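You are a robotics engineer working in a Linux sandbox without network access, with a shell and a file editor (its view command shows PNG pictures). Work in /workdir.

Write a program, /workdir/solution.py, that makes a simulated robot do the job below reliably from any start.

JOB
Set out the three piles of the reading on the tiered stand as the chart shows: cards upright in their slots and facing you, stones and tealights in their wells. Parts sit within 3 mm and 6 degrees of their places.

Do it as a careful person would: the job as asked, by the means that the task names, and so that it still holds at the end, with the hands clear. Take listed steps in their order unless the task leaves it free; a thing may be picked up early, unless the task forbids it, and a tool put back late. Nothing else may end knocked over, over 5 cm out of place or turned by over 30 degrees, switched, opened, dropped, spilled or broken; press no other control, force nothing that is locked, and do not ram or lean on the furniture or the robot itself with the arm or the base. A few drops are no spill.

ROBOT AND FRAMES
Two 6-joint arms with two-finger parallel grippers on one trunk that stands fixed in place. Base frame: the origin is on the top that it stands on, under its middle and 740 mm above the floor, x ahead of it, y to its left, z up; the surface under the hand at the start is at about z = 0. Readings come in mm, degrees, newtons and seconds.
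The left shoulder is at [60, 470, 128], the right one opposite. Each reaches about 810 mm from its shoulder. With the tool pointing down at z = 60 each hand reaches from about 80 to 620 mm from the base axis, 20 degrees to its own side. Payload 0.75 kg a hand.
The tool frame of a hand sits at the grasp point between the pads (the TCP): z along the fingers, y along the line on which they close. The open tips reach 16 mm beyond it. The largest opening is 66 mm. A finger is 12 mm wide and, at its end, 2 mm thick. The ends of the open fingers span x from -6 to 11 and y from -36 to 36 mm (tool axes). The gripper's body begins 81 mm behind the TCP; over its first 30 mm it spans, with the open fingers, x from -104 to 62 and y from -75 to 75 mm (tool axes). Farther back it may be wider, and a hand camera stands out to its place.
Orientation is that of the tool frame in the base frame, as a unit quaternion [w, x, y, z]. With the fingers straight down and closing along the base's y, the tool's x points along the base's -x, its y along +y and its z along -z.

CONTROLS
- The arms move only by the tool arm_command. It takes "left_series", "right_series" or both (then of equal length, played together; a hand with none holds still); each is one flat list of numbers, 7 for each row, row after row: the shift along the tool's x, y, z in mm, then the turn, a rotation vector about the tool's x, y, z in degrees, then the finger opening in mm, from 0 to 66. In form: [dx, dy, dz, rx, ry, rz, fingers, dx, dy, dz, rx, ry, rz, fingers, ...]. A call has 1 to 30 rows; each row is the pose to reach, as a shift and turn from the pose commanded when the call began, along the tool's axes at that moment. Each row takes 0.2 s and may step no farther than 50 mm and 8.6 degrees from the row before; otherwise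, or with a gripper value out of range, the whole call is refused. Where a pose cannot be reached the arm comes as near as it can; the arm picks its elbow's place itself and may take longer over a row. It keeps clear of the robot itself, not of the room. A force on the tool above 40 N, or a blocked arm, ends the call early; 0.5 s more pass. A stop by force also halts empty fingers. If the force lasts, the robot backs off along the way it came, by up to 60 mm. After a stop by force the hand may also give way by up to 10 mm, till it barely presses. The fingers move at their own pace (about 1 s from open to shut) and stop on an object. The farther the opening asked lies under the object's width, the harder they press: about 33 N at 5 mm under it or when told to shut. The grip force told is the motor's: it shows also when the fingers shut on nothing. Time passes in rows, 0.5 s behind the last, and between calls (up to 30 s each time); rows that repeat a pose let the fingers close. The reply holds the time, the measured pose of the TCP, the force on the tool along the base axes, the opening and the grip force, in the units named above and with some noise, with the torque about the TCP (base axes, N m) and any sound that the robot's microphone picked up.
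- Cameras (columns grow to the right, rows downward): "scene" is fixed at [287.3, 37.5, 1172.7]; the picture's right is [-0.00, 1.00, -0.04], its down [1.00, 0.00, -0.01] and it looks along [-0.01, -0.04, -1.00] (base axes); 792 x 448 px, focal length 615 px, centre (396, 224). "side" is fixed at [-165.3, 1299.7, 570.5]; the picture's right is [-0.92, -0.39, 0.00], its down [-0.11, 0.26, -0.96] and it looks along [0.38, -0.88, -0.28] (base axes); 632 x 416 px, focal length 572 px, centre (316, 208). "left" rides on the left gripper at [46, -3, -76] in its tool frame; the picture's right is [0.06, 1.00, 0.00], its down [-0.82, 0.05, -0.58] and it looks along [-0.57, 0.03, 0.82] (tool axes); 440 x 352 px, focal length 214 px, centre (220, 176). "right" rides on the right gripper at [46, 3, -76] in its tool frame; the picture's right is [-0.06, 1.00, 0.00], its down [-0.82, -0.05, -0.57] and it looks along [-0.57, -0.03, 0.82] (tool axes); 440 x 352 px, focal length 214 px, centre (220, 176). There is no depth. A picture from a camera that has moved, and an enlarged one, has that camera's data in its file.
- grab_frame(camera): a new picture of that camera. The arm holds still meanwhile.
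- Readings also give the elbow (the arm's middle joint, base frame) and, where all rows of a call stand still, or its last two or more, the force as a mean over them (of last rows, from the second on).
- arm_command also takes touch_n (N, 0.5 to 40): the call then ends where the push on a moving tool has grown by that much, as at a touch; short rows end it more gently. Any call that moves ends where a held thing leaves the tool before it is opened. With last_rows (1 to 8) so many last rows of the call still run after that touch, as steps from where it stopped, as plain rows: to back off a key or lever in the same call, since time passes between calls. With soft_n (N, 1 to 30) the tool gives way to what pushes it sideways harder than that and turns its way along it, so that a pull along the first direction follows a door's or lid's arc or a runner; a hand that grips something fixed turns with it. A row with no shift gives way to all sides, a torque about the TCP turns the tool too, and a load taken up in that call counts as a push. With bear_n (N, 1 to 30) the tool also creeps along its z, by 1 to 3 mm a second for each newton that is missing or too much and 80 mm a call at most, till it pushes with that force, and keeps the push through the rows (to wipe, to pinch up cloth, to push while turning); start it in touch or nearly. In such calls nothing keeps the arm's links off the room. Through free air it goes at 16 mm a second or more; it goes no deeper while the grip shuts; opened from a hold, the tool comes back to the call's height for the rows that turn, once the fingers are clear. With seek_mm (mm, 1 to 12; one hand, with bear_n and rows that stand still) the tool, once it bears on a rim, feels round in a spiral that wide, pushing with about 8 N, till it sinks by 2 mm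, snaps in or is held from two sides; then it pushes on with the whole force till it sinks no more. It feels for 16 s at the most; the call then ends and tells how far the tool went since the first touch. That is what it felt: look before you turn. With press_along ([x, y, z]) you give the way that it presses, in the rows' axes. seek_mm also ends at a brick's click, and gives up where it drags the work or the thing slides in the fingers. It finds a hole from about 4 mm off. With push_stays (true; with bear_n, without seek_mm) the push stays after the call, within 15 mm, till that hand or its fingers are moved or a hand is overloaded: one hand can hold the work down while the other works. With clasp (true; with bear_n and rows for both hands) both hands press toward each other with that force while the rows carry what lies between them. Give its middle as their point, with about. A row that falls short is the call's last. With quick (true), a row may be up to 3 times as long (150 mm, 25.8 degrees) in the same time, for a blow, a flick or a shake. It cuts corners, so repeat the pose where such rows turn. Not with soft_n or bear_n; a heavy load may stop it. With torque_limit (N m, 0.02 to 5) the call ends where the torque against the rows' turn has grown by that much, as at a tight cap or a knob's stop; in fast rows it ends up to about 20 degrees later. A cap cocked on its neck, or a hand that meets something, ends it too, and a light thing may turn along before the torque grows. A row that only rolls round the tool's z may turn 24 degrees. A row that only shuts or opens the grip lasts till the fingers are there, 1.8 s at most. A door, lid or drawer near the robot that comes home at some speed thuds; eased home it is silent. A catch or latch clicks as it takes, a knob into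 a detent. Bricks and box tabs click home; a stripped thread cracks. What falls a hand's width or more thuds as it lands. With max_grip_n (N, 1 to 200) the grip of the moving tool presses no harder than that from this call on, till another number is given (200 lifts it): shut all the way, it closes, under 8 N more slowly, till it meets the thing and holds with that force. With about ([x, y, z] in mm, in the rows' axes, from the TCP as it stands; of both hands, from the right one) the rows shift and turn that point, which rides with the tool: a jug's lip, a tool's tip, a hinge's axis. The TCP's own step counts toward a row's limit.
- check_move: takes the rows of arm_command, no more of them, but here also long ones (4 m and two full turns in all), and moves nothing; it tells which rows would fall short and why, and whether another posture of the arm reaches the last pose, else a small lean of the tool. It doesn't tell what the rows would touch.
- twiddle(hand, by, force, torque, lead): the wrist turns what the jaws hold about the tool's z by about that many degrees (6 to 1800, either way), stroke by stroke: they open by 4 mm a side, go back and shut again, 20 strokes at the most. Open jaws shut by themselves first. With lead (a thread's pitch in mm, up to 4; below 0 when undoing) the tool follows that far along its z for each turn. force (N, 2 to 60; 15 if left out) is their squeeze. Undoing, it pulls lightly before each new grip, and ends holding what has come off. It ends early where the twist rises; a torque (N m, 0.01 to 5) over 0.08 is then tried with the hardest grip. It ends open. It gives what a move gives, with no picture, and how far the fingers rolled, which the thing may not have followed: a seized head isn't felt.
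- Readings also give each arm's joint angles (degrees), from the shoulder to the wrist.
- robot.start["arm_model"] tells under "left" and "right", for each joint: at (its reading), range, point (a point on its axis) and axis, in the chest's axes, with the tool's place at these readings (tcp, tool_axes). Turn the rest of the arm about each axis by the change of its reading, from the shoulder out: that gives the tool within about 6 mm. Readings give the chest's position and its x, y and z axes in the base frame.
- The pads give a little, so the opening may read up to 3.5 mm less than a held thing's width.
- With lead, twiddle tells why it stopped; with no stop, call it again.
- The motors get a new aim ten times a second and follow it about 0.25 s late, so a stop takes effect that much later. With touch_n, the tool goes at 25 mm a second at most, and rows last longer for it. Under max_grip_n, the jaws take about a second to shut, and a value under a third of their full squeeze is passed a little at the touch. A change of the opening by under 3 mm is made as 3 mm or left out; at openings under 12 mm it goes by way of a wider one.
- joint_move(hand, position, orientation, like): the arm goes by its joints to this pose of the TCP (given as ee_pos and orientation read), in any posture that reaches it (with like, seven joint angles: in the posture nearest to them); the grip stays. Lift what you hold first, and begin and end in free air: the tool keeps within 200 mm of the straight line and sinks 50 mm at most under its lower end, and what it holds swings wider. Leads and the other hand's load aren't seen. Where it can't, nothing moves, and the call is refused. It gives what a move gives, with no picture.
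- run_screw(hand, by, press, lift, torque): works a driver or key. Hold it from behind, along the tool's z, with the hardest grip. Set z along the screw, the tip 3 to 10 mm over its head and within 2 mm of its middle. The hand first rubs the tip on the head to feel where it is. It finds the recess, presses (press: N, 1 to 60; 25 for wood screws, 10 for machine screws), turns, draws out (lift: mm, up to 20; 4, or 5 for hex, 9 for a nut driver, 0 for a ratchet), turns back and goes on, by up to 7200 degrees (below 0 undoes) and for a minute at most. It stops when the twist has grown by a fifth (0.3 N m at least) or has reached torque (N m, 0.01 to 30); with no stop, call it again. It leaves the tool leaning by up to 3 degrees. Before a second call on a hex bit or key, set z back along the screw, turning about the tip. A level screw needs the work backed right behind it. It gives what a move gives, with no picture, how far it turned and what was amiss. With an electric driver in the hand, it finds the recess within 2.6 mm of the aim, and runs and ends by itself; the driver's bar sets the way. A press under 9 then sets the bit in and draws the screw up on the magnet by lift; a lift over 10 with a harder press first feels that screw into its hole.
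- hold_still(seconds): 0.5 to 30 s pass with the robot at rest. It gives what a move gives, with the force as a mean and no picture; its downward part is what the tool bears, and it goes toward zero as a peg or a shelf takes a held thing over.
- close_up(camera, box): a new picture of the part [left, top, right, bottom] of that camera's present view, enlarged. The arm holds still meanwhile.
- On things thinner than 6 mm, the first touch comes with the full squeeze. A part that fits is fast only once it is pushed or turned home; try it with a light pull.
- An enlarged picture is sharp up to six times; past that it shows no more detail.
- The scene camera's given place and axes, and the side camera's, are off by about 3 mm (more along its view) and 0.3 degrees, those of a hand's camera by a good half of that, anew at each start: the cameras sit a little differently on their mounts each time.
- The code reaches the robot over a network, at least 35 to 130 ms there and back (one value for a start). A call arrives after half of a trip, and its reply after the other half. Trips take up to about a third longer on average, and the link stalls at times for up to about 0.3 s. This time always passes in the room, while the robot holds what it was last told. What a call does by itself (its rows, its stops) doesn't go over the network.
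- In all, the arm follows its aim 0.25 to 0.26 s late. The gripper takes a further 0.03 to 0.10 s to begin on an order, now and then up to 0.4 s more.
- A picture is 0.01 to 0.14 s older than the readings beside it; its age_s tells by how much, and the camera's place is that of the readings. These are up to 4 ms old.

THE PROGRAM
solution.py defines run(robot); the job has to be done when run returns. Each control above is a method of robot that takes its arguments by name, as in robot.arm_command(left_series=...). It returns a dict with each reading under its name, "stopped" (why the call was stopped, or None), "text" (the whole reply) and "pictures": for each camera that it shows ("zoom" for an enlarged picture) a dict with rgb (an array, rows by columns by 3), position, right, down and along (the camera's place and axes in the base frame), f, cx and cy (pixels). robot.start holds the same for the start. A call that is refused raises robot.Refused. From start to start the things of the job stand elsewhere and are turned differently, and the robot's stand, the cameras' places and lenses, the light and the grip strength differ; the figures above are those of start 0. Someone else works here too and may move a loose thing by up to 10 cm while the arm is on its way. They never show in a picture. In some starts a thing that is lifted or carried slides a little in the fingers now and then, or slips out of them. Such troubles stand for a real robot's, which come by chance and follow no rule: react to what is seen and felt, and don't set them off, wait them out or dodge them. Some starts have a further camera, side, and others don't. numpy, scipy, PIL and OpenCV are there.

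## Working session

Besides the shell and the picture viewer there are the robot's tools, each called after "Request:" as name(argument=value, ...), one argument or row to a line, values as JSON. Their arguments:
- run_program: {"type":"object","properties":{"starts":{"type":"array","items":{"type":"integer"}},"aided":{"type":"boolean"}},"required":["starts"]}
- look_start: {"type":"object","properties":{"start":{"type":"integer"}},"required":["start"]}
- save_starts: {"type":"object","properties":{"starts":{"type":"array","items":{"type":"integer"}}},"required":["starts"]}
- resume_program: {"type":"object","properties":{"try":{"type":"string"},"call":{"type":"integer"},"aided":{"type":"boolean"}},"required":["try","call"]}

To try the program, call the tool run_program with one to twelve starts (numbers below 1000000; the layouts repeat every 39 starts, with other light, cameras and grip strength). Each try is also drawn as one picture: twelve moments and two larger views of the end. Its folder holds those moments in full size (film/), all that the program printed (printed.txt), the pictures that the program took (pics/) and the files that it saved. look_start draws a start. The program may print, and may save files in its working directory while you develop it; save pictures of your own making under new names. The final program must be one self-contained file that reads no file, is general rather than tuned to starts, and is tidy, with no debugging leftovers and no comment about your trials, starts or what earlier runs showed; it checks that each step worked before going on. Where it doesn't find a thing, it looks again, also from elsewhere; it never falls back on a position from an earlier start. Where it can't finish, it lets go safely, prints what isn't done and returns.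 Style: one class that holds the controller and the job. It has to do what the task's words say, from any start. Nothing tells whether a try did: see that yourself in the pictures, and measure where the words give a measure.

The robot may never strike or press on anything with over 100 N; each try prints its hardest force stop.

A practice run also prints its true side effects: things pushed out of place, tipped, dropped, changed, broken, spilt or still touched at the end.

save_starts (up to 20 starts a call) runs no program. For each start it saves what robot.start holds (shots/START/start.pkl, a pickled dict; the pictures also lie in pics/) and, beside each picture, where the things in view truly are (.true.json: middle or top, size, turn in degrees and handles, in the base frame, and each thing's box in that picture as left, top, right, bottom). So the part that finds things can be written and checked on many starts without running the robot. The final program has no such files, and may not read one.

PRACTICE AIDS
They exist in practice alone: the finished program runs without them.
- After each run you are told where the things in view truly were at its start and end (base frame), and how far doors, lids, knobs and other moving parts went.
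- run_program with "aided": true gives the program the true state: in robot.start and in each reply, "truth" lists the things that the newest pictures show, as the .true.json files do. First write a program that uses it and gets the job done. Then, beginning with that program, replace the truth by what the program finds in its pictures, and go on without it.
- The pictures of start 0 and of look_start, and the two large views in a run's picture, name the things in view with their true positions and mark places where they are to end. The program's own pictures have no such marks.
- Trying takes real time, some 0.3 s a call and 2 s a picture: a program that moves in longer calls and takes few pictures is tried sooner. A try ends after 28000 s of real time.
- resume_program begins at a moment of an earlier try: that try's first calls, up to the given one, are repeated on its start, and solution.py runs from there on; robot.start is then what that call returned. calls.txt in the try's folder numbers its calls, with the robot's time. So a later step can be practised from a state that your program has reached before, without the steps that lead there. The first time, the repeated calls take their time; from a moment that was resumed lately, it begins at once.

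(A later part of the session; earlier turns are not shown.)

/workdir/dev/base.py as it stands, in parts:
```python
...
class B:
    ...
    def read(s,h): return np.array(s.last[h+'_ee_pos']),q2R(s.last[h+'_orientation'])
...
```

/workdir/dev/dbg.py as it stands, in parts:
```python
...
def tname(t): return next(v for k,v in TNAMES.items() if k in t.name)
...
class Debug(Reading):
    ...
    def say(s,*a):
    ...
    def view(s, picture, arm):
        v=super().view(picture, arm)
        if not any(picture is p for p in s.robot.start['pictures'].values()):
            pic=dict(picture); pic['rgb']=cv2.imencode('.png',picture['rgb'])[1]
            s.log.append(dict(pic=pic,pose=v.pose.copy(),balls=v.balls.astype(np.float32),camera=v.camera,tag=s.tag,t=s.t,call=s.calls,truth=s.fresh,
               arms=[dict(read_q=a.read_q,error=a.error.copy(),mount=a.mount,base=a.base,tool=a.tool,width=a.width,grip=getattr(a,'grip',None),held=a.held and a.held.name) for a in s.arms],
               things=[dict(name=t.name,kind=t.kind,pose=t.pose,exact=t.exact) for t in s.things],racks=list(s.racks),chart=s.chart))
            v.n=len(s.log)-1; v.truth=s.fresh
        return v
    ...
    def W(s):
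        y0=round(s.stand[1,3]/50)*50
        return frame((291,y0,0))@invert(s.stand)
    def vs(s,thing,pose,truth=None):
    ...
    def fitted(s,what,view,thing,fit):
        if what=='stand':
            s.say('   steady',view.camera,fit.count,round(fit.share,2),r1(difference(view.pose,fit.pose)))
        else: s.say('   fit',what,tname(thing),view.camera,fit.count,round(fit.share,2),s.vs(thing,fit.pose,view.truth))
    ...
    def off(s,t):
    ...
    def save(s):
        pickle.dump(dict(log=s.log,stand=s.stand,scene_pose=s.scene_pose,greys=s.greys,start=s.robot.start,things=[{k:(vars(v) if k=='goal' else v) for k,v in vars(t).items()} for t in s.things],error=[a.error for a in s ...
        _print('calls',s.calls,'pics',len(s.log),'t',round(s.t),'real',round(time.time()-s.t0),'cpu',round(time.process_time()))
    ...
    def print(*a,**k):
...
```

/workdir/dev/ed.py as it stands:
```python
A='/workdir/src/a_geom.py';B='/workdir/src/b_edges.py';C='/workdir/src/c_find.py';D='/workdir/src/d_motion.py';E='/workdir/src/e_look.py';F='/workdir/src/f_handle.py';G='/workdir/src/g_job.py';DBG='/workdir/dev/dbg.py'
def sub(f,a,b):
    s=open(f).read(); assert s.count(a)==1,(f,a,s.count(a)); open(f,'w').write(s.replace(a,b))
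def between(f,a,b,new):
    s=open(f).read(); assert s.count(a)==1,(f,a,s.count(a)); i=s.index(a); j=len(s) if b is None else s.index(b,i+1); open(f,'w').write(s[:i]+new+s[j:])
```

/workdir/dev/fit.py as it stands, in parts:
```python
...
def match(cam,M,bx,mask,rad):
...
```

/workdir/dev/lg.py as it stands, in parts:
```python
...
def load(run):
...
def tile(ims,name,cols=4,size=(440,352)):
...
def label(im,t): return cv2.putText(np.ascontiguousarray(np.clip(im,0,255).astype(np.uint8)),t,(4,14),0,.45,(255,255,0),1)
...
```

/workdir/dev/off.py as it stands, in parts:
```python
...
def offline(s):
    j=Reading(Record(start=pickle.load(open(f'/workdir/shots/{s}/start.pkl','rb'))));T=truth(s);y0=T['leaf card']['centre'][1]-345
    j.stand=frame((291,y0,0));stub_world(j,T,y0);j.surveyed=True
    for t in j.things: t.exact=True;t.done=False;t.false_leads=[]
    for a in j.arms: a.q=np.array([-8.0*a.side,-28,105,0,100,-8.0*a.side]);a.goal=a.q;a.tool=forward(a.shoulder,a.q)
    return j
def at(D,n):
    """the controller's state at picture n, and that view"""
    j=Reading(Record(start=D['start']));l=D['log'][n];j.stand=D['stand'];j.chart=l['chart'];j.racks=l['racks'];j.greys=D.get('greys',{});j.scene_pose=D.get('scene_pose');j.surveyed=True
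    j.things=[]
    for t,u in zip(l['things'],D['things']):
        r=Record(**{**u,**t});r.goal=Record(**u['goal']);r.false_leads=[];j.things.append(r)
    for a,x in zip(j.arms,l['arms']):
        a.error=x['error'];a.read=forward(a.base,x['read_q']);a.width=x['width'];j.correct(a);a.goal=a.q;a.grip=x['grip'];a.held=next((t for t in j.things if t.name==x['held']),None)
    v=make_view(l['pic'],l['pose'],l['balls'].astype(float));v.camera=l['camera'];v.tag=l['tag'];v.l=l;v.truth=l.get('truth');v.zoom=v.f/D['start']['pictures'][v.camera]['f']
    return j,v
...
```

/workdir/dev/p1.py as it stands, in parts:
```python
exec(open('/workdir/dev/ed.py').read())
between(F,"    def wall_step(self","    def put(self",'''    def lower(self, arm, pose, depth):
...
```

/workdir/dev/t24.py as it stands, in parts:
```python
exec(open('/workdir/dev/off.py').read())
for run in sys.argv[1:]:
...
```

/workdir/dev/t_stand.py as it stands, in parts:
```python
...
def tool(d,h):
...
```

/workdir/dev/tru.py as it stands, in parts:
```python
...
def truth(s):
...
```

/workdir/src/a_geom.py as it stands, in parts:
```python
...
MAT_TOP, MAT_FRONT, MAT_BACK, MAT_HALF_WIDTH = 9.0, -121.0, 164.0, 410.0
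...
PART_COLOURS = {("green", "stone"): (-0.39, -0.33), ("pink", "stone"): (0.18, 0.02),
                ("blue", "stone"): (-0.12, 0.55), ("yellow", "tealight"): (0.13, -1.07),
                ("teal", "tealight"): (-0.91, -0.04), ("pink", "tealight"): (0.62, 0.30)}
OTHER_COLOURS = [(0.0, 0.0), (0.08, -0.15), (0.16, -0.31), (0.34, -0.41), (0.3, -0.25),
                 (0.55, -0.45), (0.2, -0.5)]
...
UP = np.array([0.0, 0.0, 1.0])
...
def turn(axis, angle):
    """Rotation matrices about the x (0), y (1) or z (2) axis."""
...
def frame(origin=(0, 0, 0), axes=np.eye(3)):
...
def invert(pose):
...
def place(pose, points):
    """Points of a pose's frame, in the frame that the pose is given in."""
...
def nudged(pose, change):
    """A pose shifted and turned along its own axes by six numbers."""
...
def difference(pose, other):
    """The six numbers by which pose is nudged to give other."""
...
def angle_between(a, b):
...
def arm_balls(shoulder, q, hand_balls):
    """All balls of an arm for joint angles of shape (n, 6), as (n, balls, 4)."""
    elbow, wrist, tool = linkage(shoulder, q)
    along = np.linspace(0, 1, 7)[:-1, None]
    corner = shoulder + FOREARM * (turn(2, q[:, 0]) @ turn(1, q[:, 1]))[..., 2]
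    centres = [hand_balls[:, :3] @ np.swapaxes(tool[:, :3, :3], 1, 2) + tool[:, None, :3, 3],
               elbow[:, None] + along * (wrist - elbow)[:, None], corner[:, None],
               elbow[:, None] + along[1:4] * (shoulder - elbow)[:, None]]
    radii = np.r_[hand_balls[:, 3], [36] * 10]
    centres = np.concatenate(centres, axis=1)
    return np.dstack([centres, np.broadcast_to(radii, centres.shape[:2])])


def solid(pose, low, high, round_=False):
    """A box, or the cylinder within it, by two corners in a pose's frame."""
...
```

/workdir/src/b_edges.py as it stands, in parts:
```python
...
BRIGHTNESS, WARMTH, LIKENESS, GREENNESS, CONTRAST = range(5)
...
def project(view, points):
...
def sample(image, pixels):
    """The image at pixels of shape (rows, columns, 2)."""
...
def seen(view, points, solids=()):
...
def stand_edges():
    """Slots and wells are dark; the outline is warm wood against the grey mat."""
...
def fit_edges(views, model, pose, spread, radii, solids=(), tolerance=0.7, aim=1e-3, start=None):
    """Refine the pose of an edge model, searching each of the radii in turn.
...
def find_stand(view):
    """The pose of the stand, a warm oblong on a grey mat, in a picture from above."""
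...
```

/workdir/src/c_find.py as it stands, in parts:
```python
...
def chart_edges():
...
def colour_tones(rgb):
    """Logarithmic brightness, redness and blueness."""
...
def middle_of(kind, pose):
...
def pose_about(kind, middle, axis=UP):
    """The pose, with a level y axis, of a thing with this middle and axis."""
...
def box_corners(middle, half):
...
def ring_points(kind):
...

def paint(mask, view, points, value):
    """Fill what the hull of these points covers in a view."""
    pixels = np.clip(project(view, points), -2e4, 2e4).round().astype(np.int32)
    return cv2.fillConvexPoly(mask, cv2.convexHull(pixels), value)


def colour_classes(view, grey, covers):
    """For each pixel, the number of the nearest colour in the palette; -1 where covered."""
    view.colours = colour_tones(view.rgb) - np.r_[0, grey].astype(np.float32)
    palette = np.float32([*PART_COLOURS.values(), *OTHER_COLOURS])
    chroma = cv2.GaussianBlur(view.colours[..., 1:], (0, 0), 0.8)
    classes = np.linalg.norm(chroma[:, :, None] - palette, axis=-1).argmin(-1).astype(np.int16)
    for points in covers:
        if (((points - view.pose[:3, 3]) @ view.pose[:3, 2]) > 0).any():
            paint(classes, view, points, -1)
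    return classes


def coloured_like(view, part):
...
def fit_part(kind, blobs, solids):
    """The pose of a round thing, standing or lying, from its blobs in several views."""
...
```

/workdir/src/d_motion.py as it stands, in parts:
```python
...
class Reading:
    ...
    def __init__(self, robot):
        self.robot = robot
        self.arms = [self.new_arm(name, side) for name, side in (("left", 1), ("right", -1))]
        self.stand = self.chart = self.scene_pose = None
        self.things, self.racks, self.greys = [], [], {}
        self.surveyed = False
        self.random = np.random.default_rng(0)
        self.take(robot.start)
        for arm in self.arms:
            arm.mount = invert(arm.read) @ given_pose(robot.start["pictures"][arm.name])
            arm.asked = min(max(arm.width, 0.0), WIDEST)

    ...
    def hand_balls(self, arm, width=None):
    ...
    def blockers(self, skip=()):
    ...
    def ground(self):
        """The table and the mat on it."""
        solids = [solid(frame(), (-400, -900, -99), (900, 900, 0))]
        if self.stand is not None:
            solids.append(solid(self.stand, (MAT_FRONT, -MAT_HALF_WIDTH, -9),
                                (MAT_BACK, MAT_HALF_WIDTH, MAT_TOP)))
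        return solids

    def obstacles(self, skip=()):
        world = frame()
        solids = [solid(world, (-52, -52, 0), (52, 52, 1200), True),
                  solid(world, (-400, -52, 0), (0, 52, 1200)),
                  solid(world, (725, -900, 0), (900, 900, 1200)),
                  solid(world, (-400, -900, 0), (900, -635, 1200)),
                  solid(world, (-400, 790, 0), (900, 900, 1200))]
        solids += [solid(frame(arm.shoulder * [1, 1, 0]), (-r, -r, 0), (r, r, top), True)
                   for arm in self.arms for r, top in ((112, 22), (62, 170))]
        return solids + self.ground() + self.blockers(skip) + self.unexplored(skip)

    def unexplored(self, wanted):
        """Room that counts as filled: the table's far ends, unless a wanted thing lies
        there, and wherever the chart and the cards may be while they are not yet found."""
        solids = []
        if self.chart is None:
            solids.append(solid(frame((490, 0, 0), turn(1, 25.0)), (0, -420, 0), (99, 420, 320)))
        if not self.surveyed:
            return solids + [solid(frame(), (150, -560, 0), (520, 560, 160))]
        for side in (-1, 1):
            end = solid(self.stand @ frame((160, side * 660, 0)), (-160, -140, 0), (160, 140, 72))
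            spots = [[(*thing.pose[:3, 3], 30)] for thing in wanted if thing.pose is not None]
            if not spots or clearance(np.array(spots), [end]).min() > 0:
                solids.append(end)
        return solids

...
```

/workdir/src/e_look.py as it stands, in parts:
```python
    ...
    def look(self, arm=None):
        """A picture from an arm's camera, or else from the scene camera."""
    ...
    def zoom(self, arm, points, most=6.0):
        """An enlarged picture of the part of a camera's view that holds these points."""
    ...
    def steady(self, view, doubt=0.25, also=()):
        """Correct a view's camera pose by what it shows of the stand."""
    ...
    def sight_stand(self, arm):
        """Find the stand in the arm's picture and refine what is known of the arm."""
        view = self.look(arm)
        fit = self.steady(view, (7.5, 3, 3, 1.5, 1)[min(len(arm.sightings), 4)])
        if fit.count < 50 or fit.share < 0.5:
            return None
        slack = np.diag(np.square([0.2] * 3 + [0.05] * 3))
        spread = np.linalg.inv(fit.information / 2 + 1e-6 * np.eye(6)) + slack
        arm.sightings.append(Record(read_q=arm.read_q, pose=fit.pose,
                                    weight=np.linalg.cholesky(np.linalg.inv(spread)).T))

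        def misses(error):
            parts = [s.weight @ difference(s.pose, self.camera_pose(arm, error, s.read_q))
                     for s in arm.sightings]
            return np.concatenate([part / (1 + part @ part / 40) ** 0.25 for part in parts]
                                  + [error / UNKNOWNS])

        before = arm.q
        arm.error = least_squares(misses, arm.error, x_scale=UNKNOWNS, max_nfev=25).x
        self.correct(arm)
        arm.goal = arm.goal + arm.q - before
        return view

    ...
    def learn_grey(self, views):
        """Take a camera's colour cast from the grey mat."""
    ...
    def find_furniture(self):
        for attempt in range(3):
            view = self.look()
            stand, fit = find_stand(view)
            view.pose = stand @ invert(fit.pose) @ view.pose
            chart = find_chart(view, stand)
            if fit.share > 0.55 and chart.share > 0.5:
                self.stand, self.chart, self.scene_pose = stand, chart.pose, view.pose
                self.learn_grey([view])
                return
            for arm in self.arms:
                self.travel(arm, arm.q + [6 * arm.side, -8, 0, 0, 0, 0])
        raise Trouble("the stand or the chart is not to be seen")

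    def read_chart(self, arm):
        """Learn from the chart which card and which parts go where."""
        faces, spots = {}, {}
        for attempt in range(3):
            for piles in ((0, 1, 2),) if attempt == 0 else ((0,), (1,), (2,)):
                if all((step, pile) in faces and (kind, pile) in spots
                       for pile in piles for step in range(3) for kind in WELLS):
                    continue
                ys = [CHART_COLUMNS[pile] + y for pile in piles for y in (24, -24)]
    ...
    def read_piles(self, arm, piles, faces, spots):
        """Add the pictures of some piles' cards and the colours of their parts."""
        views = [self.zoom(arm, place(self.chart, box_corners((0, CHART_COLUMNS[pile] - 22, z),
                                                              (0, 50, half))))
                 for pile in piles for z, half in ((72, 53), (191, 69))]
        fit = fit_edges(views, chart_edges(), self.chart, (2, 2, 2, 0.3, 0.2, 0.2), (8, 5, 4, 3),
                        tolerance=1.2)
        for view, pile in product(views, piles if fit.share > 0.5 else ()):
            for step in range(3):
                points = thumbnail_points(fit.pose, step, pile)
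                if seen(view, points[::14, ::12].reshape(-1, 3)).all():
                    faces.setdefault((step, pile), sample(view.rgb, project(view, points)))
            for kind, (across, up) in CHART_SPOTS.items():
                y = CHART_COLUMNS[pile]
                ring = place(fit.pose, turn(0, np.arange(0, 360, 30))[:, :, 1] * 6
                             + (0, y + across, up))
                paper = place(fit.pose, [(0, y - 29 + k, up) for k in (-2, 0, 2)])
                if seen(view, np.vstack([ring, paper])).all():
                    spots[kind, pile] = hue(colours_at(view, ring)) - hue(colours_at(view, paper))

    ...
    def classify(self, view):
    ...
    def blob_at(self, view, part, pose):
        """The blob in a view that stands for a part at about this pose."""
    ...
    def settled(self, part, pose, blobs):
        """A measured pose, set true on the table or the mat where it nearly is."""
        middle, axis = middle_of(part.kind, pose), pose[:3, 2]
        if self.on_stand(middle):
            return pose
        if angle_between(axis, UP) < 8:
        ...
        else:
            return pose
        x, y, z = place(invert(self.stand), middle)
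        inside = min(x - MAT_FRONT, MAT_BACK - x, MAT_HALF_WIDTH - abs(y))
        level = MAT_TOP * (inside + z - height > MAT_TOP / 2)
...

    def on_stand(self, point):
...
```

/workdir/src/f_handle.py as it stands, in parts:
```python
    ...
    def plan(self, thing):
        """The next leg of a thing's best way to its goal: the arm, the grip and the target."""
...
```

```bash
cd /workdir && python3 - <<'E'
exec(open('dev/ed.py').read())
sub(A,"""    radii = np.r_[hand_balls[:, 3], [36] * 10]""","""    radii = np.r_[hand_balls[:, 3], [36] * 6, 56, [36] * 3]""")
sub(D,"(900, -635, 1200)","(900, -620, 1200)")
sub(E,"""        fit = fit_edges(views, chart_edges(), self.chart, (2, 2, 2, 0.3, 0.2, 0.2), (8, 5, 4, 3),
                        tolerance=1.2)
""","""        fit = max((fit_edges(views, chart_edges(), self.chart, (4, 4, 4, 0.3, 0.2, 0.2),
                             (8, 5, 4, 3), (), 1.2, start=nudged(self.chart, [0, y, z, 0, 0, 0]))
                   for y, z in product((-3, 0, 3), range(-6, 7, 2))), key=lambda fit: fit.count)
""")
sub(E,"piles if fit.share > 0.5 else ()","piles if fit.share > 0.6 else ()")
sub(E,"""        view = self.look(arm)
        self.steady(view, 0.5)
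        seat, slack""","""        view = self.look(arm)
        seat, slack""")
sub(D,"self.stand = self.chart = self.scene_pose = None","self.stand = self.mat = self.chart = self.scene_pose = None")
sub(D,"""        if self.stand is not None:
            solids.append(solid(self.stand, (MAT_FRONT""","""        if self.mat is not None:
            solids.append(solid(self.mat, (MAT_FRONT""")
sub(D,"end = solid(self.stand @ frame((160","end = solid(self.mat @ frame((160")
sub(E,"""        x, y, z = place(invert(self.stand), middle)
        inside""","""        x, y, z = place(invert(self.mat), middle)
        inside""")
sub(E,"""                self.stand, self.chart, self.scene_pose = stand, chart.pose, view.pose
                self.learn_grey([view])
                return
""","""                self.stand = self.mat = stand
                self.chart, self.scene_pose = chart.pose, view.pose
                self.learn_grey([view])
                closer = self.fit_stand()
                if closer is not None:
                    self.scene_pose = stand @ invert(closer) @ view.pose
                return
""")
sub(E,"""    def read_chart(self, arm):""",'''    def fit_stand(self):
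        """The stand's pose in an enlarged picture from the scene camera, or None."""
        view = self.zoom(None, place(self.stand, box_corners((0, 0, 50), (112, 192, 0))))
        fit = fit_edges([view], stand_edges(), self.stand, (6, 6, 0.01, 0.01, 0.01, 2),
                        view.zoom * np.array([4, 3, 2, 2]), self.blockers(), 0.7 * view.zoom ** 0.5)
        self.fitted("scene", view, None, fit)
        return fit.pose if fit.count > 120 and fit.share > 0.45 else None

    def follow_stand(self):
        """The stand is loose: see where it is now, with its places and what sits in them."""
        pose = self.fit_stand()
        if pose is None:
            pose, fit = find_stand(self.look())
            if fit.share < 0.6 or fit.count < 150:
                return
        move = pose @ invert(self.stand)
        for thing in self.things:
            thing.goal.pose = move @ thing.goal.pose
            if thing.pose is not None and self.on_stand(thing.pose[:3, 3]):
                thing.pose = move @ thing.pose
        self.stand = pose

    def read_chart(self, arm):''')
sub(DBG,"""        if what=='stand':""","""        if what=='scene':
            s.say('   scene',fit.count,round(fit.share,2),np.round(difference(s.mat,fit.pose)[[0,1,5]],2).tolist())
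        elif what=='stand':""")
sub(DBG,"""        y0=round(s.stand[1,3]/50)*50
        return frame((291,y0,0))@invert(s.stand)""","""        y0=round(s.mat[1,3]/50)*50
        return frame((291,y0,0))@invert(s.mat)""")
sub(DBG,"racks=list(s.racks),chart=s.chart))","racks=list(s.racks),chart=s.chart,stand=s.stand))")
sub(DBG,"dict(log=s.log,stand=s.stand,","dict(log=s.log,stand=s.mat,")
sub('dev/off.py',"j.stand=D['stand'];","j.mat=D['stand'];j.stand=l.get('stand',j.mat);")
sub('dev/off.py',"j.stand=frame((291,y0,0));","j.stand=j.mat=frame((291,y0,0));")
E
ls runs | tail -40 | tr '\n' ' '; for d in runs/01[5-9]*; do echo $d $(grep -c "plan.*marker\|plan.*tealight" $d/notes.txt 2>/dev/null) $(ls $d/log.pkl 2>/dev/null); done; df -h /workdir | tail -1
```

```text
005_start3 005_start4 006_start4 007_start4 008_start22 008_start7 009_start7 010_start7 011_start7 012_start7 013_start7 014_start4 015_start13 015_start22 015_start34 016_start13 016_start4 017_start0 017_start13 018_start4 019_start0 019_start13 019_start22 019_start7 020_start1 020_start10 020_start2 020_start3 020_start5 020_start6 020_start8 020_start9 021_start1 021_start2 021_start22 021_start3 021_start5 021_start6 021_start8 021_start9 runs/015_start13 0 runs/015_start13/log.pkl
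runs/015_start22 0 runs/015_start22/log.pkl
runs/015_start34 0 runs/015_start34/log.pkl
runs/016_start13 0 runs/016_start13/log.pkl
runs/016_start4 0 runs/016_start4/log.pkl
runs/017_start0 0 runs/017_start0/log.pkl
runs/017_start13 0 runs/017_start13/log.pkl
runs/018_start4 6 runs/018_start4/log.pkl
runs/019_start0 10 runs/019_start0/log.pkl
runs/019_start13 11 runs/019_start13/log.pkl
runs/019_start22 7 runs/019_start22/log.pkl
runs/019_start7 11 runs/019_start7/log.pkl
/dev/vda        252G  4.2G   77G   6% /
```

```bash
cd /workdir && cat > dev/t25.py <<'E'
exec(open('/workdir/dev/off.py').read())
R=[];BG=[]
rng=np.random.default_rng(0)
for d in sorted(glob.glob(f'/workdir/runs/0[12][019]_*/log.pkl')):
    n=d.split('/')[-2]
    if n[:3] not in('019','020','021'): continue
    D=load(n); L=D['log']
    if D['stand'] is None or 'greys' not in D: continue
    y0=round(D['stand'][1,3]/50)*50; W=frame((291,y0,0))@invert(D['stand'])
    for i,l in enumerate(L):
        if not l['things'] or not l.get('truth'): continue
        j,v=at(D,i)
        if v.camera not in j.greys: continue
        tones=colour_tones(v.rgb)-np.r_[0,j.greys[v.camera]]
        for t in j.things:
            T=v.truth.get(tname(t))
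            if t.kind=='card' or not T: continue
            c=place(invert(W),np.array(T['centre'],float)+(0,0,7 if t.kind=='tealight' else 0))
            if t.kind=='tealight' and T.get('tilt',0)>30: continue
            P=c+turn(2,np.arange(0,360,30))[:,:,0]*7
            if not seen(v,P,j.blockers([t])).all(): continue
            dist=np.linalg.norm(c-v.pose[:3,3])
            if v.f/dist<0.7: continue
            col=sample(tones.astype(np.float32),project(v,P)[None])[0]
            R.append((n,i,v.camera,t.colour,t.kind,np.median(col,0),v.f/dist))
        if i%5==0:
            j.classify(v); m=v.classes>=0
            px=tones[m]; BG.append(px[rng.integers(0,len(px),400)])
pickle.dump((R,np.vstack(BG)),open('/workdir/dev/t25.pkl','wb'))
E
python3 dev/t25.py; cat > dev/t26.py <<'E'
exec(open('/workdir/dev/off.py').read())
R,BG=pickle.load(open('/workdir/dev/t25.pkl','rb'))
im=np.full((800,1000,3),255,np.uint8)
f=lambda c:(int(550+c[0]*400),int(280-c[1]*350))
for c in BG[BG[:,0]>3.0]: cv2.circle(im,f(c[1:]),0,(170,170,170),-1)
cols={('green','stone'):(0,160,0),('pink','stone'):(255,120,120),('blue','stone'):(0,0,255),('yellow','tealight'):(200,170,0),('teal','tealight'):(0,170,170),('pink','tealight'):(255,0,200)}
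for r in R: cv2.circle(im,f(r[5][1:]),2,cols[r[3],r[4]],-1)
for k,c in PART_COLOURS.items(): cv2.drawMarker(im,f(c),(0,0,0),0,14,2)
for c in OTHER_COLOURS: cv2.drawMarker(im,f(c),(0,0,0),1,12,1)
cv2.imwrite('/workdir/view/m.png',im[...,::-1])
for k in cols:
    X=np.array([r[5] for r in R if (r[3],r[4])==k]); print(k,len(X),np.percentile(X,[2,50,98],axis=0).round(2).tolist())
E
python3 dev/t26.py
```

```text
('green', 'stone') 99 [[3.45, -0.42, -0.46], [3.94, -0.38, -0.39], [4.27, -0.29, -0.34]]
('pink', 'stone') 137 [[4.09, 0.19, -0.11], [4.63, 0.22, -0.02], [4.95, 0.28, -0.0]]
('blue', 'stone') 123 [[3.25, -0.19, 0.37], [3.64, -0.11, 0.59], [3.94, 0.04, 0.73]]
('yellow', 'tealight') 99 [[3.94, 0.12, -1.36], [4.26, 0.15, -1.22], [4.58, 0.17, -0.99]]
('teal', 'tealight') 204 [[3.8, -0.94, -0.1], [4.22, -0.85, -0.06], [4.41, -0.75, -0.04]]
('pink', 'tealight') 145 [[4.07, 0.58, 0.23], [4.4, 0.64, 0.27], [4.59, 0.67, 0.3]]
```

View /workdir/view/m.png

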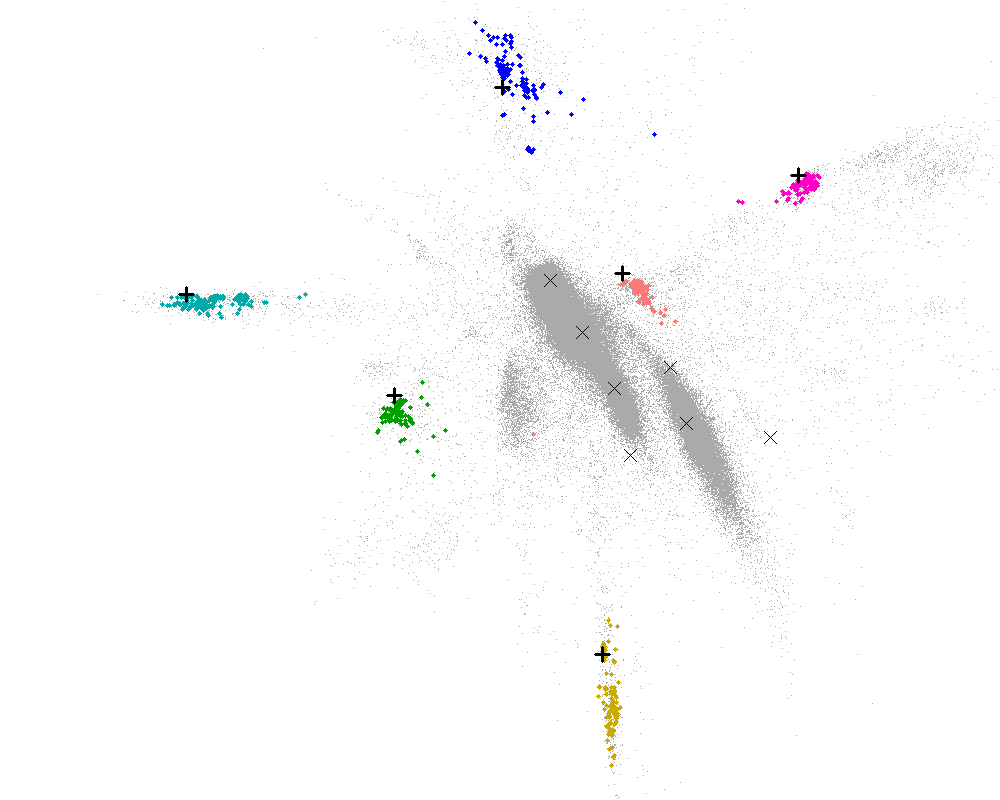

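```bash
cd /workdir && for s in 0 13 22 7; do echo "--- $s"; grep -E "fit (near|part)|PRINT.*(stone|tealight)" runs/019_start$s/notes.txt | sed 's/np.float64//g; s/  */ /g' | awk '{ if ($0 ~ /PRINT/) print; else { for(i=1;i<=NF;i++) if ($i=="err"||$i=="no") { if ($(i-1)<0.55) print; break } } }' | cut -c1-140 | head -24; done
```

```text
--- 0
[214 t=381 p63] PRINT the green stone of pile 1 has been moved
[230 t=414 p67] fit near jade marker right 30 0.5 err [ 2.4 -1.1 -3.9] tilt 90.3/88
[230 t=414 p67] fit near jade marker right 32 0.53 err [ 2.4 -0.8 -4.1] tilt 87.2/88
[255 t=457 p72] fit near jade marker right 14 0.23 err [-0.5 -3.3 -4.1] tilt 0.5/1
[257 t=459 p73] fit near jade marker right 27 0.45 err [ 3.5 0.5 -3.4] tilt 0.4/4
[257 t=459 p73] fit near jade marker right 30 0.5 err [ 3.2 1. -3.2] tilt 7.7/4
[301 t=542 p82] fit near lapis marker left 24 0.4 err [-0.3 -0.3 1.6] tilt 0.4/1
[301 t=542 p82] fit near lapis marker left 32 0.53 err [ 2.4 -3.2 -0.3] tilt 3.4/1
[303 t=543 p83] fit near lapis marker left 23 0.38 err [0.2 0. 1.7] tilt 0.4/1
[305 t=545 p84] fit near lapis marker left 31 0.52 err [ 2.4 -1.8 0.2] tilt 0.4/5
[305 t=545 p84] fit near lapis marker left 31 0.52 err [ 1.5 -2.1 0.4] tilt 6.5/5
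[3857 t=4250 p601] PRINT Not done: the teal tealight of pile 2
--- 13
[105 t=195 p39] PRINT the fingers have missed the teal tealight of pile 2
[274 t=450 p79] fit near lapis marker left 28 0.47 err [-2. -3.4 -1.2] tilt 0.5/2
[274 t=450 p79] fit near lapis marker left 27 0.45 err [-1.5 -3.4 -1.3] tilt 0.5/2
[292 t=480 p82] PRINT the green stone of pile 1 has been moved
[308 t=515 p86] fit near jade marker right 22 0.37 err [0.1 1.1 0.8] tilt 90.1/90
[337 t=562 p91] fit near jade marker right 29 0.48 err [2.4 1.2 0.7] tilt 0.4/2
[339 t=563 p92] fit near jade marker right 31 0.52 err [ 1.1 1.5 -0.6] tilt 0.4/2
--- 22
[93 t=173 p35] fit part jade marker right 55 0.46 err [ 1.5 -0.2 -2.9] tilt 2.7/0
[137 t=253 p44] fit near rose quartz marker left 27 0.45 err [ 3.6 -0.7 7.3] tilt 11.8/1
[255 t=450 p70] fit near lapis marker right 30 0.5 err [-0.1 -1. 1.9] tilt 0.5/1
[257 t=452 p71] fit near lapis marker right 31 0.52 err [-0.3 -1.2 1.5] tilt 0.3/1
--- 7
[165 t=304 p53] fit part jade marker right 40 0.33 err [ 3.2 -0.3 -4.5] tilt 2.6/0
[165 t=304 p53] PRINT the green stone of pile 1 is not where it seemed to be
[167 t=308 p54] PRINT the green stone of pile 1 is not where it seemed to be
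[168 t=308 p55] PRINT the green stone of pile 1 is not where it seemed to be
[169 t=308 p56] PRINT the green stone of pile 1 is not where it seemed to be
[170 t=308 p57] PRINT the green stone of pile 1 is not where it seemed to be
[171 t=308 p58] PRINT the green stone of pile 1 is not where it seemed to be
[204 t=378 p68] PRINT the blue stone of pile 3 has been moved
[210 t=392 p71] PRINT the blue stone of pile 3 has been moved
[216 t=406 p74] PRINT the blue stone of pile 3 has been moved
[222 t=419 p77] PRINT the blue stone of pile 3 has been moved
[228 t=431 p80] PRINT the blue stone of pile 3 has been moved
[234 t=444 p83] PRINT the blue stone of pile 3 has been moved
[558 t=969 p129] fit near lapis marker left 25 0.42 err [ 0. -0.1 -1.4] tilt 0.3/0
[595 t=1032 p141] PRINT the green stone of pile 1 is not where it seemed to be
[643 t=1152 p158] PRINT the green stone of pile 1 is not to be seen
[692 t=1274 p175] PRINT the green stone of pile 1 is not to be seen
[741 t=1397 p192] PRINT the green stone of pile 1 is not to be seen
[758 t=1424 p201] PRINT the green stone of pile 1 is not where it seemed to be
[774 t=1450 p210] PRINT the green stone of pile 1 is not where it seemed to be
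[790 t=1475 p219] PRINT the green stone of pile 1 is not where it seemed to be
[838 t=1597 p236] PRINT the green stone of pile 1 is not to be seen
[887 t=1720 p253] PRINT the green stone of pile 1 is not to be seen
[904 t=1746 p262] PRINT the green stone of pile 1 is not where it seemed to be
```

```bash
cd /workdir && cat > dev/t27.py <<'E'
exec(open('/workdir/dev/off.py').read())
ims=[]
for run,idx in eval(sys.argv[1]):
    D=load(run)
    for i in idx:
        j,v=at(D,i); j.classify(v)
        g=np.clip(255*(np.maximum(v.rgb,0)/255)**0.55,0,255).astype(np.uint8)
        part=next((t for t in j.things if tname(t)==v.tag),None)
        if part is not None and part.kind!='card':
            m=coloured_like(v,part).astype(np.uint8)
            cs,_=cv2.findContours(m,cv2.RETR_LIST,cv2.CHAIN_APPROX_NONE); cv2.drawContours(g,cs,-1,(255,255,0),1)
        ims.append(label(g,f'{run} {i}'))
tile(ims,'m.png',3,(440,352))
E
python3 dev/t27.py "[('019_start0',[63,72,83]),('019_start13',[82,86]),('019_start7',[52,53,68,129])]"
```

```text
(no output)
```

View /workdir/view/m.png

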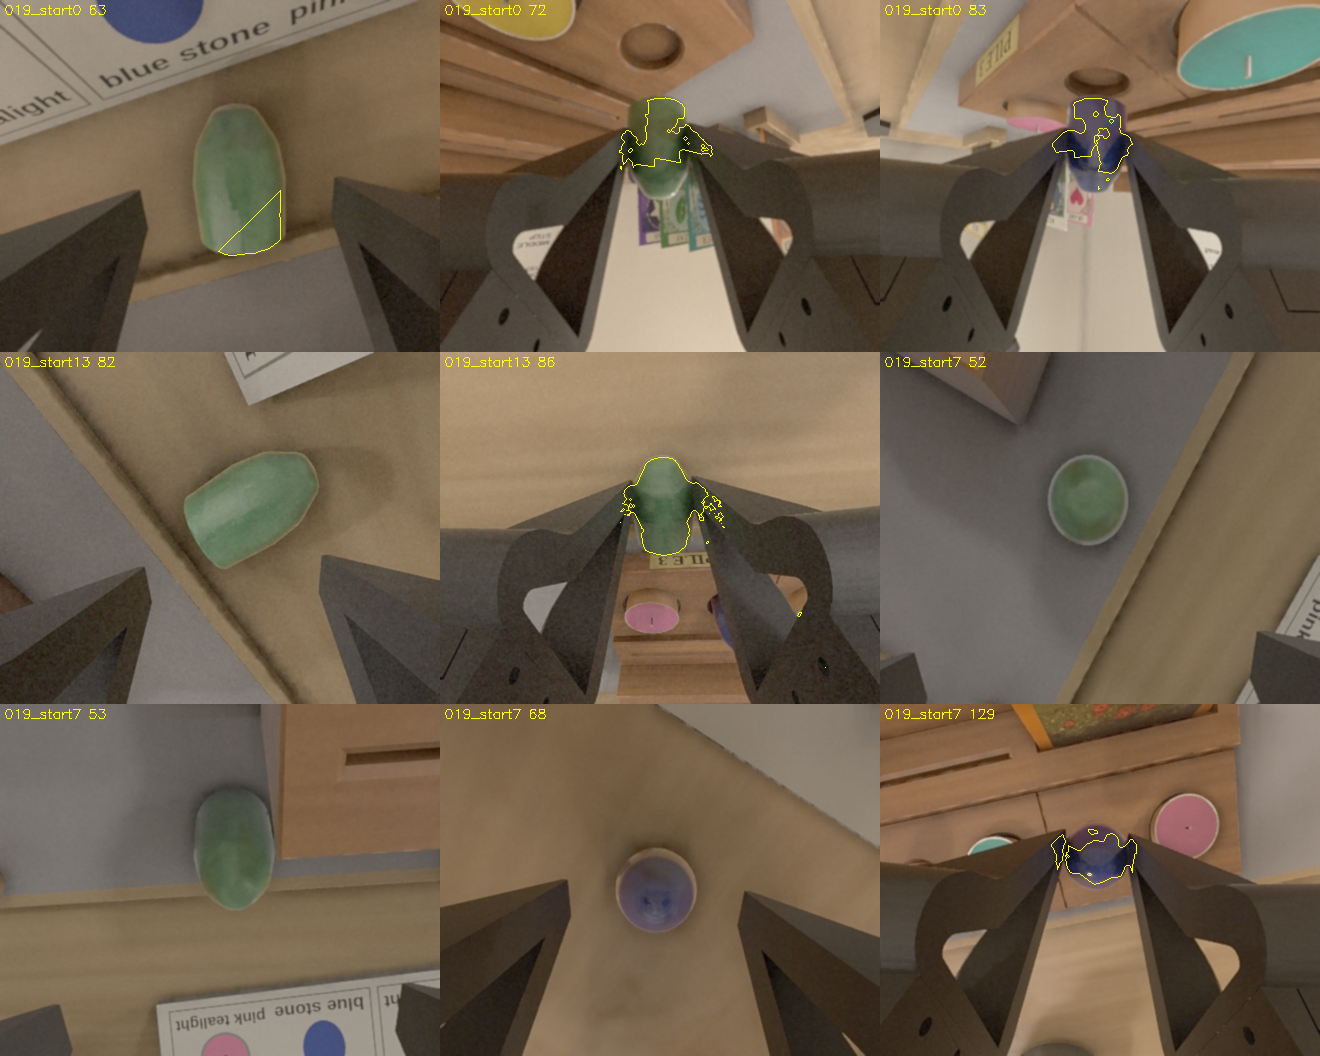

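```bash
cd /workdir && python3 - <<'E'
exec(open('dev/ed.py').read())
# covers
between(C,"def paint(mask","def colour_classes",'''def paint(mask, view, points, value):
    """Fill what the hull of these points covers in a view."""
    depth = (points - view.pose[:3, 3]) @ view.pose[:3, 2] - 10
    front, back = depth > 0, depth <= 0
    if not front.any():
        return mask
    share = depth[front, None] / (depth[front, None] - depth[back])
    cuts = points[front, None] + share[..., None] * (points[back] - points[front, None])
    pixels = project(view, np.vstack([points[front], cuts.reshape(-1, 3)]))
    return cv2.fillConvexPoly(mask, cv2.convexHull(pixels.round().astype(np.int32)), value)


''')
sub(C,"""        if (((points - view.pose[:3, 3]) @ view.pose[:3, 2]) > 0).any():
            paint(classes, view, points, -1)
""","""        paint(classes, view, points, -1)
""")
E
cat > dev/t28.py <<'E'
exec(open('/workdir/dev/off.py').read())
import re
for run in sys.argv[1:]:
  for d in sorted(glob.glob(f'/workdir/runs/{run}*/log.pkl')):
    n=d.split('/')[-2]; D=load(n); L=D['log']
    y0=round(D['stand'][1,3]/50)*50; W=frame((291,y0,0))@invert(D['stand'])
    for i,l in enumerate(L):
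        if l['camera']=='scene' or not l['things'] or 'card' in l['tag'] or not l['tag']: continue
        j,v=at(D,i); arm=j.arms[v.camera=='right']; part=next(t for t in j.things if tname(t)==v.tag)
        if part.kind!='stone' or part.pose is None: continue
        pose=arm.tool@invert(arm.grip) if arm.held else part.pose
        if np.linalg.norm(middle_of('stone',pose)-v.pose[:3,3])>170: continue
        j.classify(v)
        inside=paint(np.zeros(v.classes.shape,np.uint8),v,place(pose,ring_points('stone')),1)>0
        if not inside.any(): continue
        dd=np.linalg.norm(cv2.GaussianBlur(v.colours[...,1:],(0,0),1)-PART_COLOURS[part.colour,'stone'],axis=-1)
        print(n,i,v.tag[:5],'held' if arm.held else '    ',f'own {(inside&coloured_like(v,part)).sum()/inside.sum():.2f}',np.percentile(dd[inside],[15,30,60]),np.median(v.colours[inside],0))
E
python3 dev/t28.py 019 | awk '$0 ~ /own 0\.[0-5]/'
```

```text
019_start0 72 jade  held own 0.48 [0.13 0.18 0.3 ] [ 3.54 -0.23 -0.49]
019_start0 73 jade  held own 0.45 [0.14 0.21 0.31] [ 3.31 -0.2  -0.51]
019_start0 82 lapis held own 0.58 [0.16 0.21 0.31] [ 3.59 -0.    0.42]
019_start0 83 lapis held own 0.52 [0.19 0.26 0.34] [3.66 0.01 0.37]
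019_start13 78 lapis held own 0.59 [0.16 0.25 0.4 ] [3.23 0.07 0.47]
019_start13 79 lapis held own 0.52 [0.17 0.26 0.44] [3.25 0.1  0.38]
019_start13 91 jade  held own 0.52 [0.12 0.18 0.27] [ 3.66 -0.23 -0.48]
019_start13 92 jade  held own 0.58 [0.13 0.18 0.29] [ 3.55 -0.22 -0.49]
019_start7 68 lapis      own 0.46 [0.14 0.22 0.42] [3.53 0.07 0.29]
019_start7 71 lapis      own 0.45 [0.14 0.22 0.42] [3.63 0.07 0.28]
019_start7 74 lapis      own 0.43 [0.15 0.24 0.43] [3.47 0.08 0.27]
019_start7 77 lapis      own 0.46 [0.13 0.23 0.43] [3.45 0.08 0.29]
019_start7 80 lapis      own 0.41 [0.15 0.24 0.44] [3.61 0.08 0.25]
019_start7 83 lapis      own 0.43 [0.15 0.23 0.43] [3.56 0.08 0.26]
019_start7 128 lapis      own 0.45 [0.13 0.19 0.42] [3.61 0.05 0.27]
```

```bash
cd /workdir && cat > dev/t29.py <<'E'
exec(open('/workdir/dev/off.py').read())
import re
oe=outline_edges
def mk(tone):
    def f(kind,view,pose):
        e=oe(kind,view,pose); e[:,9]=tone; return e
    return f
R=[]
for run in sys.argv[1:]:
  for d in sorted(glob.glob(f'/workdir/runs/{run}*/log.pkl')):
    n=d.split('/')[-2]; D=load(n); L=D['log']
    if 'greys' not in D: continue
    y0=round(D['stand'][1,3]/50)*50; W=frame((291,y0,0))@invert(D['stand'])
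    for line in open(f'/workdir/runs/{n}/notes.txt'):
        m=re.match(r'\[\d+ t=\d+ p(\d+)\]\s+fit part (.*) (left|right) (\d+) ([\d.]+)',line)
        if not m: continue
        i=int(m[1])
        if L[i]['pic']['f']<300 or L[i-1]['pic']['f']<300 or i>200: continue
        (j,v1),(_,v0)=at(D,i),at(D,i-1); part=next(t for t in j.things if tname(t)==m[2]); T=v1.truth.get(m[2])
        if not T: continue
        guess=pose_about(part.kind,place(invert(W),T['centre']))
        blobs=[j.blob_at(v,part,guess) for v in(v0,v1)]
        if any(b is None for b in blobs): print('no blob',n,i,m[2]); continue
        f=fit_part(part.kind,blobs,j.blockers([part])); views=[b.view for b in blobs]; row=[]
        scale=v1.f/np.linalg.norm(f.pose[:3,3]-v1.pose[:3,3])
        for tone,tol,rad in((None,0,0),(LIKENESS,0.8,2),(CONTRAST,0.5,2),(CONTRAST,0.8,2)):
            g=f if tone is None else fit_edges(views,partial(mk(tone),part.kind),f.pose,(8,8,8,25,25,1),scale*np.array([rad,rad*.75,rad*.75]),j.blockers([part]),tol*scale,aim=.25)
            row.append([*(middle_of(part.kind,W@g.pose)-T['centre']),angle_between(g.pose[:3,2],UP)-T['tilt'],g.share,g.count])
        R.append((n,i,m[2],np.array(row),scale))
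for key in('jade','rose','lapis','tealight'):
    E=np.array([r[3] for r in R if key in r[2]]); print(key,len(E))
    for k in range(4): print('   rms',np.sqrt((E[:,k,:4]**2).mean(0)),'max',np.abs(E[:,k,:4]).max(0),'share min/mean',E[:,k,4].min().round(2),E[:,k,4].mean().round(2))
print(np.mean([r[4] for r in R]))
E
python3 dev/t29.py 019 018
```

```text
jade 13
   rms [ 3.4   0.93  3.36 19.42] max [10.36  2.16  7.76 69.58] share min/mean 0.33 0.83
   rms [ 3.5   0.94  3.21 19.06] max [10.55  2.17  7.15 68.3 ] share min/mean 0.47 0.86
   rms [ 2.91  0.78  2.72 19.45] max [ 8.43  1.36  6.47 69.57] share min/mean 0.59 0.88
   rms [ 2.64  0.76  2.2  19.75] max [ 8.09  1.34  5.41 70.78] share min/mean 0.69 0.92
rose 11
   rms [0.61 0.7  1.27 1.06] max [1.03 1.64 2.42 1.63] share min/mean 0.72 0.96
   rms [0.61 0.73 1.17 0.98] max [0.93 1.71 2.21 1.58] share min/mean 0.7 0.96
   rms [0.84 0.71 1.02 0.94] max [1.54 1.69 1.68 1.54] share min/mean 0.95 0.99
   rms [0.79 0.73 0.94 0.88] max [1.46 1.75 1.56 1.4 ] share min/mean 0.96 0.99
lapis 19
   rms [1.18 1.07 1.36 1.23] max [1.88 2.64 5.14 2.67] share min/mean 0.72 0.95
   rms [1.2  1.01 0.71 1.24] max [1.96 2.45 1.47 2.68] share min/mean 0.86 0.97
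   rms [1.29 1.02 0.8  1.25] max [2.1  2.56 1.59 2.44] share min/mean 0.84 0.96
   rms [1.27 1.04 0.82 1.26] max [2.04 2.71 1.8  2.78] share min/mean 0.92 0.98
tealight 33
   rms [0.87 0.43 1.25 0.46] max [1.87 1.12 3.03 1.14] share min/mean 0.95 1.0
   rms [0.81 0.41 1.23 0.52] max [1.74 1.14 2.94 1.25] share min/mean 0.95 1.0
   rms [1.02 0.5  3.72 1.27] max [2.01 1.17 7.21 3.63] share min/mean 0.55 0.81
   rms [0.9  0.5  2.71 1.42] max [2.08 1.28 5.76 3.69] share min/mean 0.56 0.83
2.247537445458141
```

```bash
cd /workdir && cat >> dev/t29.py <<'E'
for r in R:
    if 'jade' in r[2]: print(r[0],r[1],r[3][0],r[3][3])
E
python3 dev/t29.py 019 018 | tail -13;  python3 dev/t27.py "[('019_start7',[52,53,199,200]),('019_start22',[34,35])]"
```

```text
019_start0 62 [  0.58   0.28   2.99  -2.86   0.93 112.  ] [  0.92   0.3    1.99  -1.95   0.98 118.  ]
019_start0 65 [  0.47   0.15   3.05  -2.6    0.96 115.  ] [  0.97   0.26   1.66  -2.08   0.98 118.  ]
019_start0 70 [  1.51  -1.35  -1.08   2.92   0.97 117.  ] [  1.52  -1.34  -1.67   2.76   0.96 115.  ]
019_start0 75 [-0.23 -0.73  1.13  1.04  1.   99.  ] [ 0.14 -0.8   0.11  0.91  0.99 97.  ]
019_start13 43 [-10.36  -2.16   5.03 -69.58   0.62  53.  ] [ -8.09  -1.18   2.75 -70.78   0.69  58.  ]
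019_start13 84 [ -0.48   0.19  -3.16  -0.43   0.95 114.  ] [ -0.1    0.22  -3.65  -0.53   0.97 117.  ]
019_start13 89 [ -0.09   1.28   0.05   0.55   0.97 117.  ] [ -0.07   1.18   0.05   0.09   0.98 118.  ]
019_start13 94 [-0.76 -0.62  0.74  1.46  0.95 94.  ] [-0.44 -0.67  0.07  1.51  0.98 96.  ]
019_start22 35 [ 1.48 -0.21 -2.94  2.66  0.46 55.  ] [  1.16   0.13  -0.57   0.83   0.97 116.  ]
019_start22 40 [-0.08  0.57 -0.57  1.21  1.   97.  ] [ 0.17  0.55 -1.1   1.61  1.   97.  ]
019_start7 53 [ 3.24 -0.26 -4.53  2.56  0.33 40.  ] [ 1.35  0.01 -0.79  1.17  0.79 95.  ]
018_start4 36 [ 5.09  1.2  -7.76  4.25  0.69 70.  ] [ 4.07  1.11 -5.41  5.41  0.7  71.  ]
018_start4 56 [ 0.98  0.24 -0.67  1.42  0.97 95.  ] [ 1.18  0.24 -1.13  2.28  0.98 95.  ]
```

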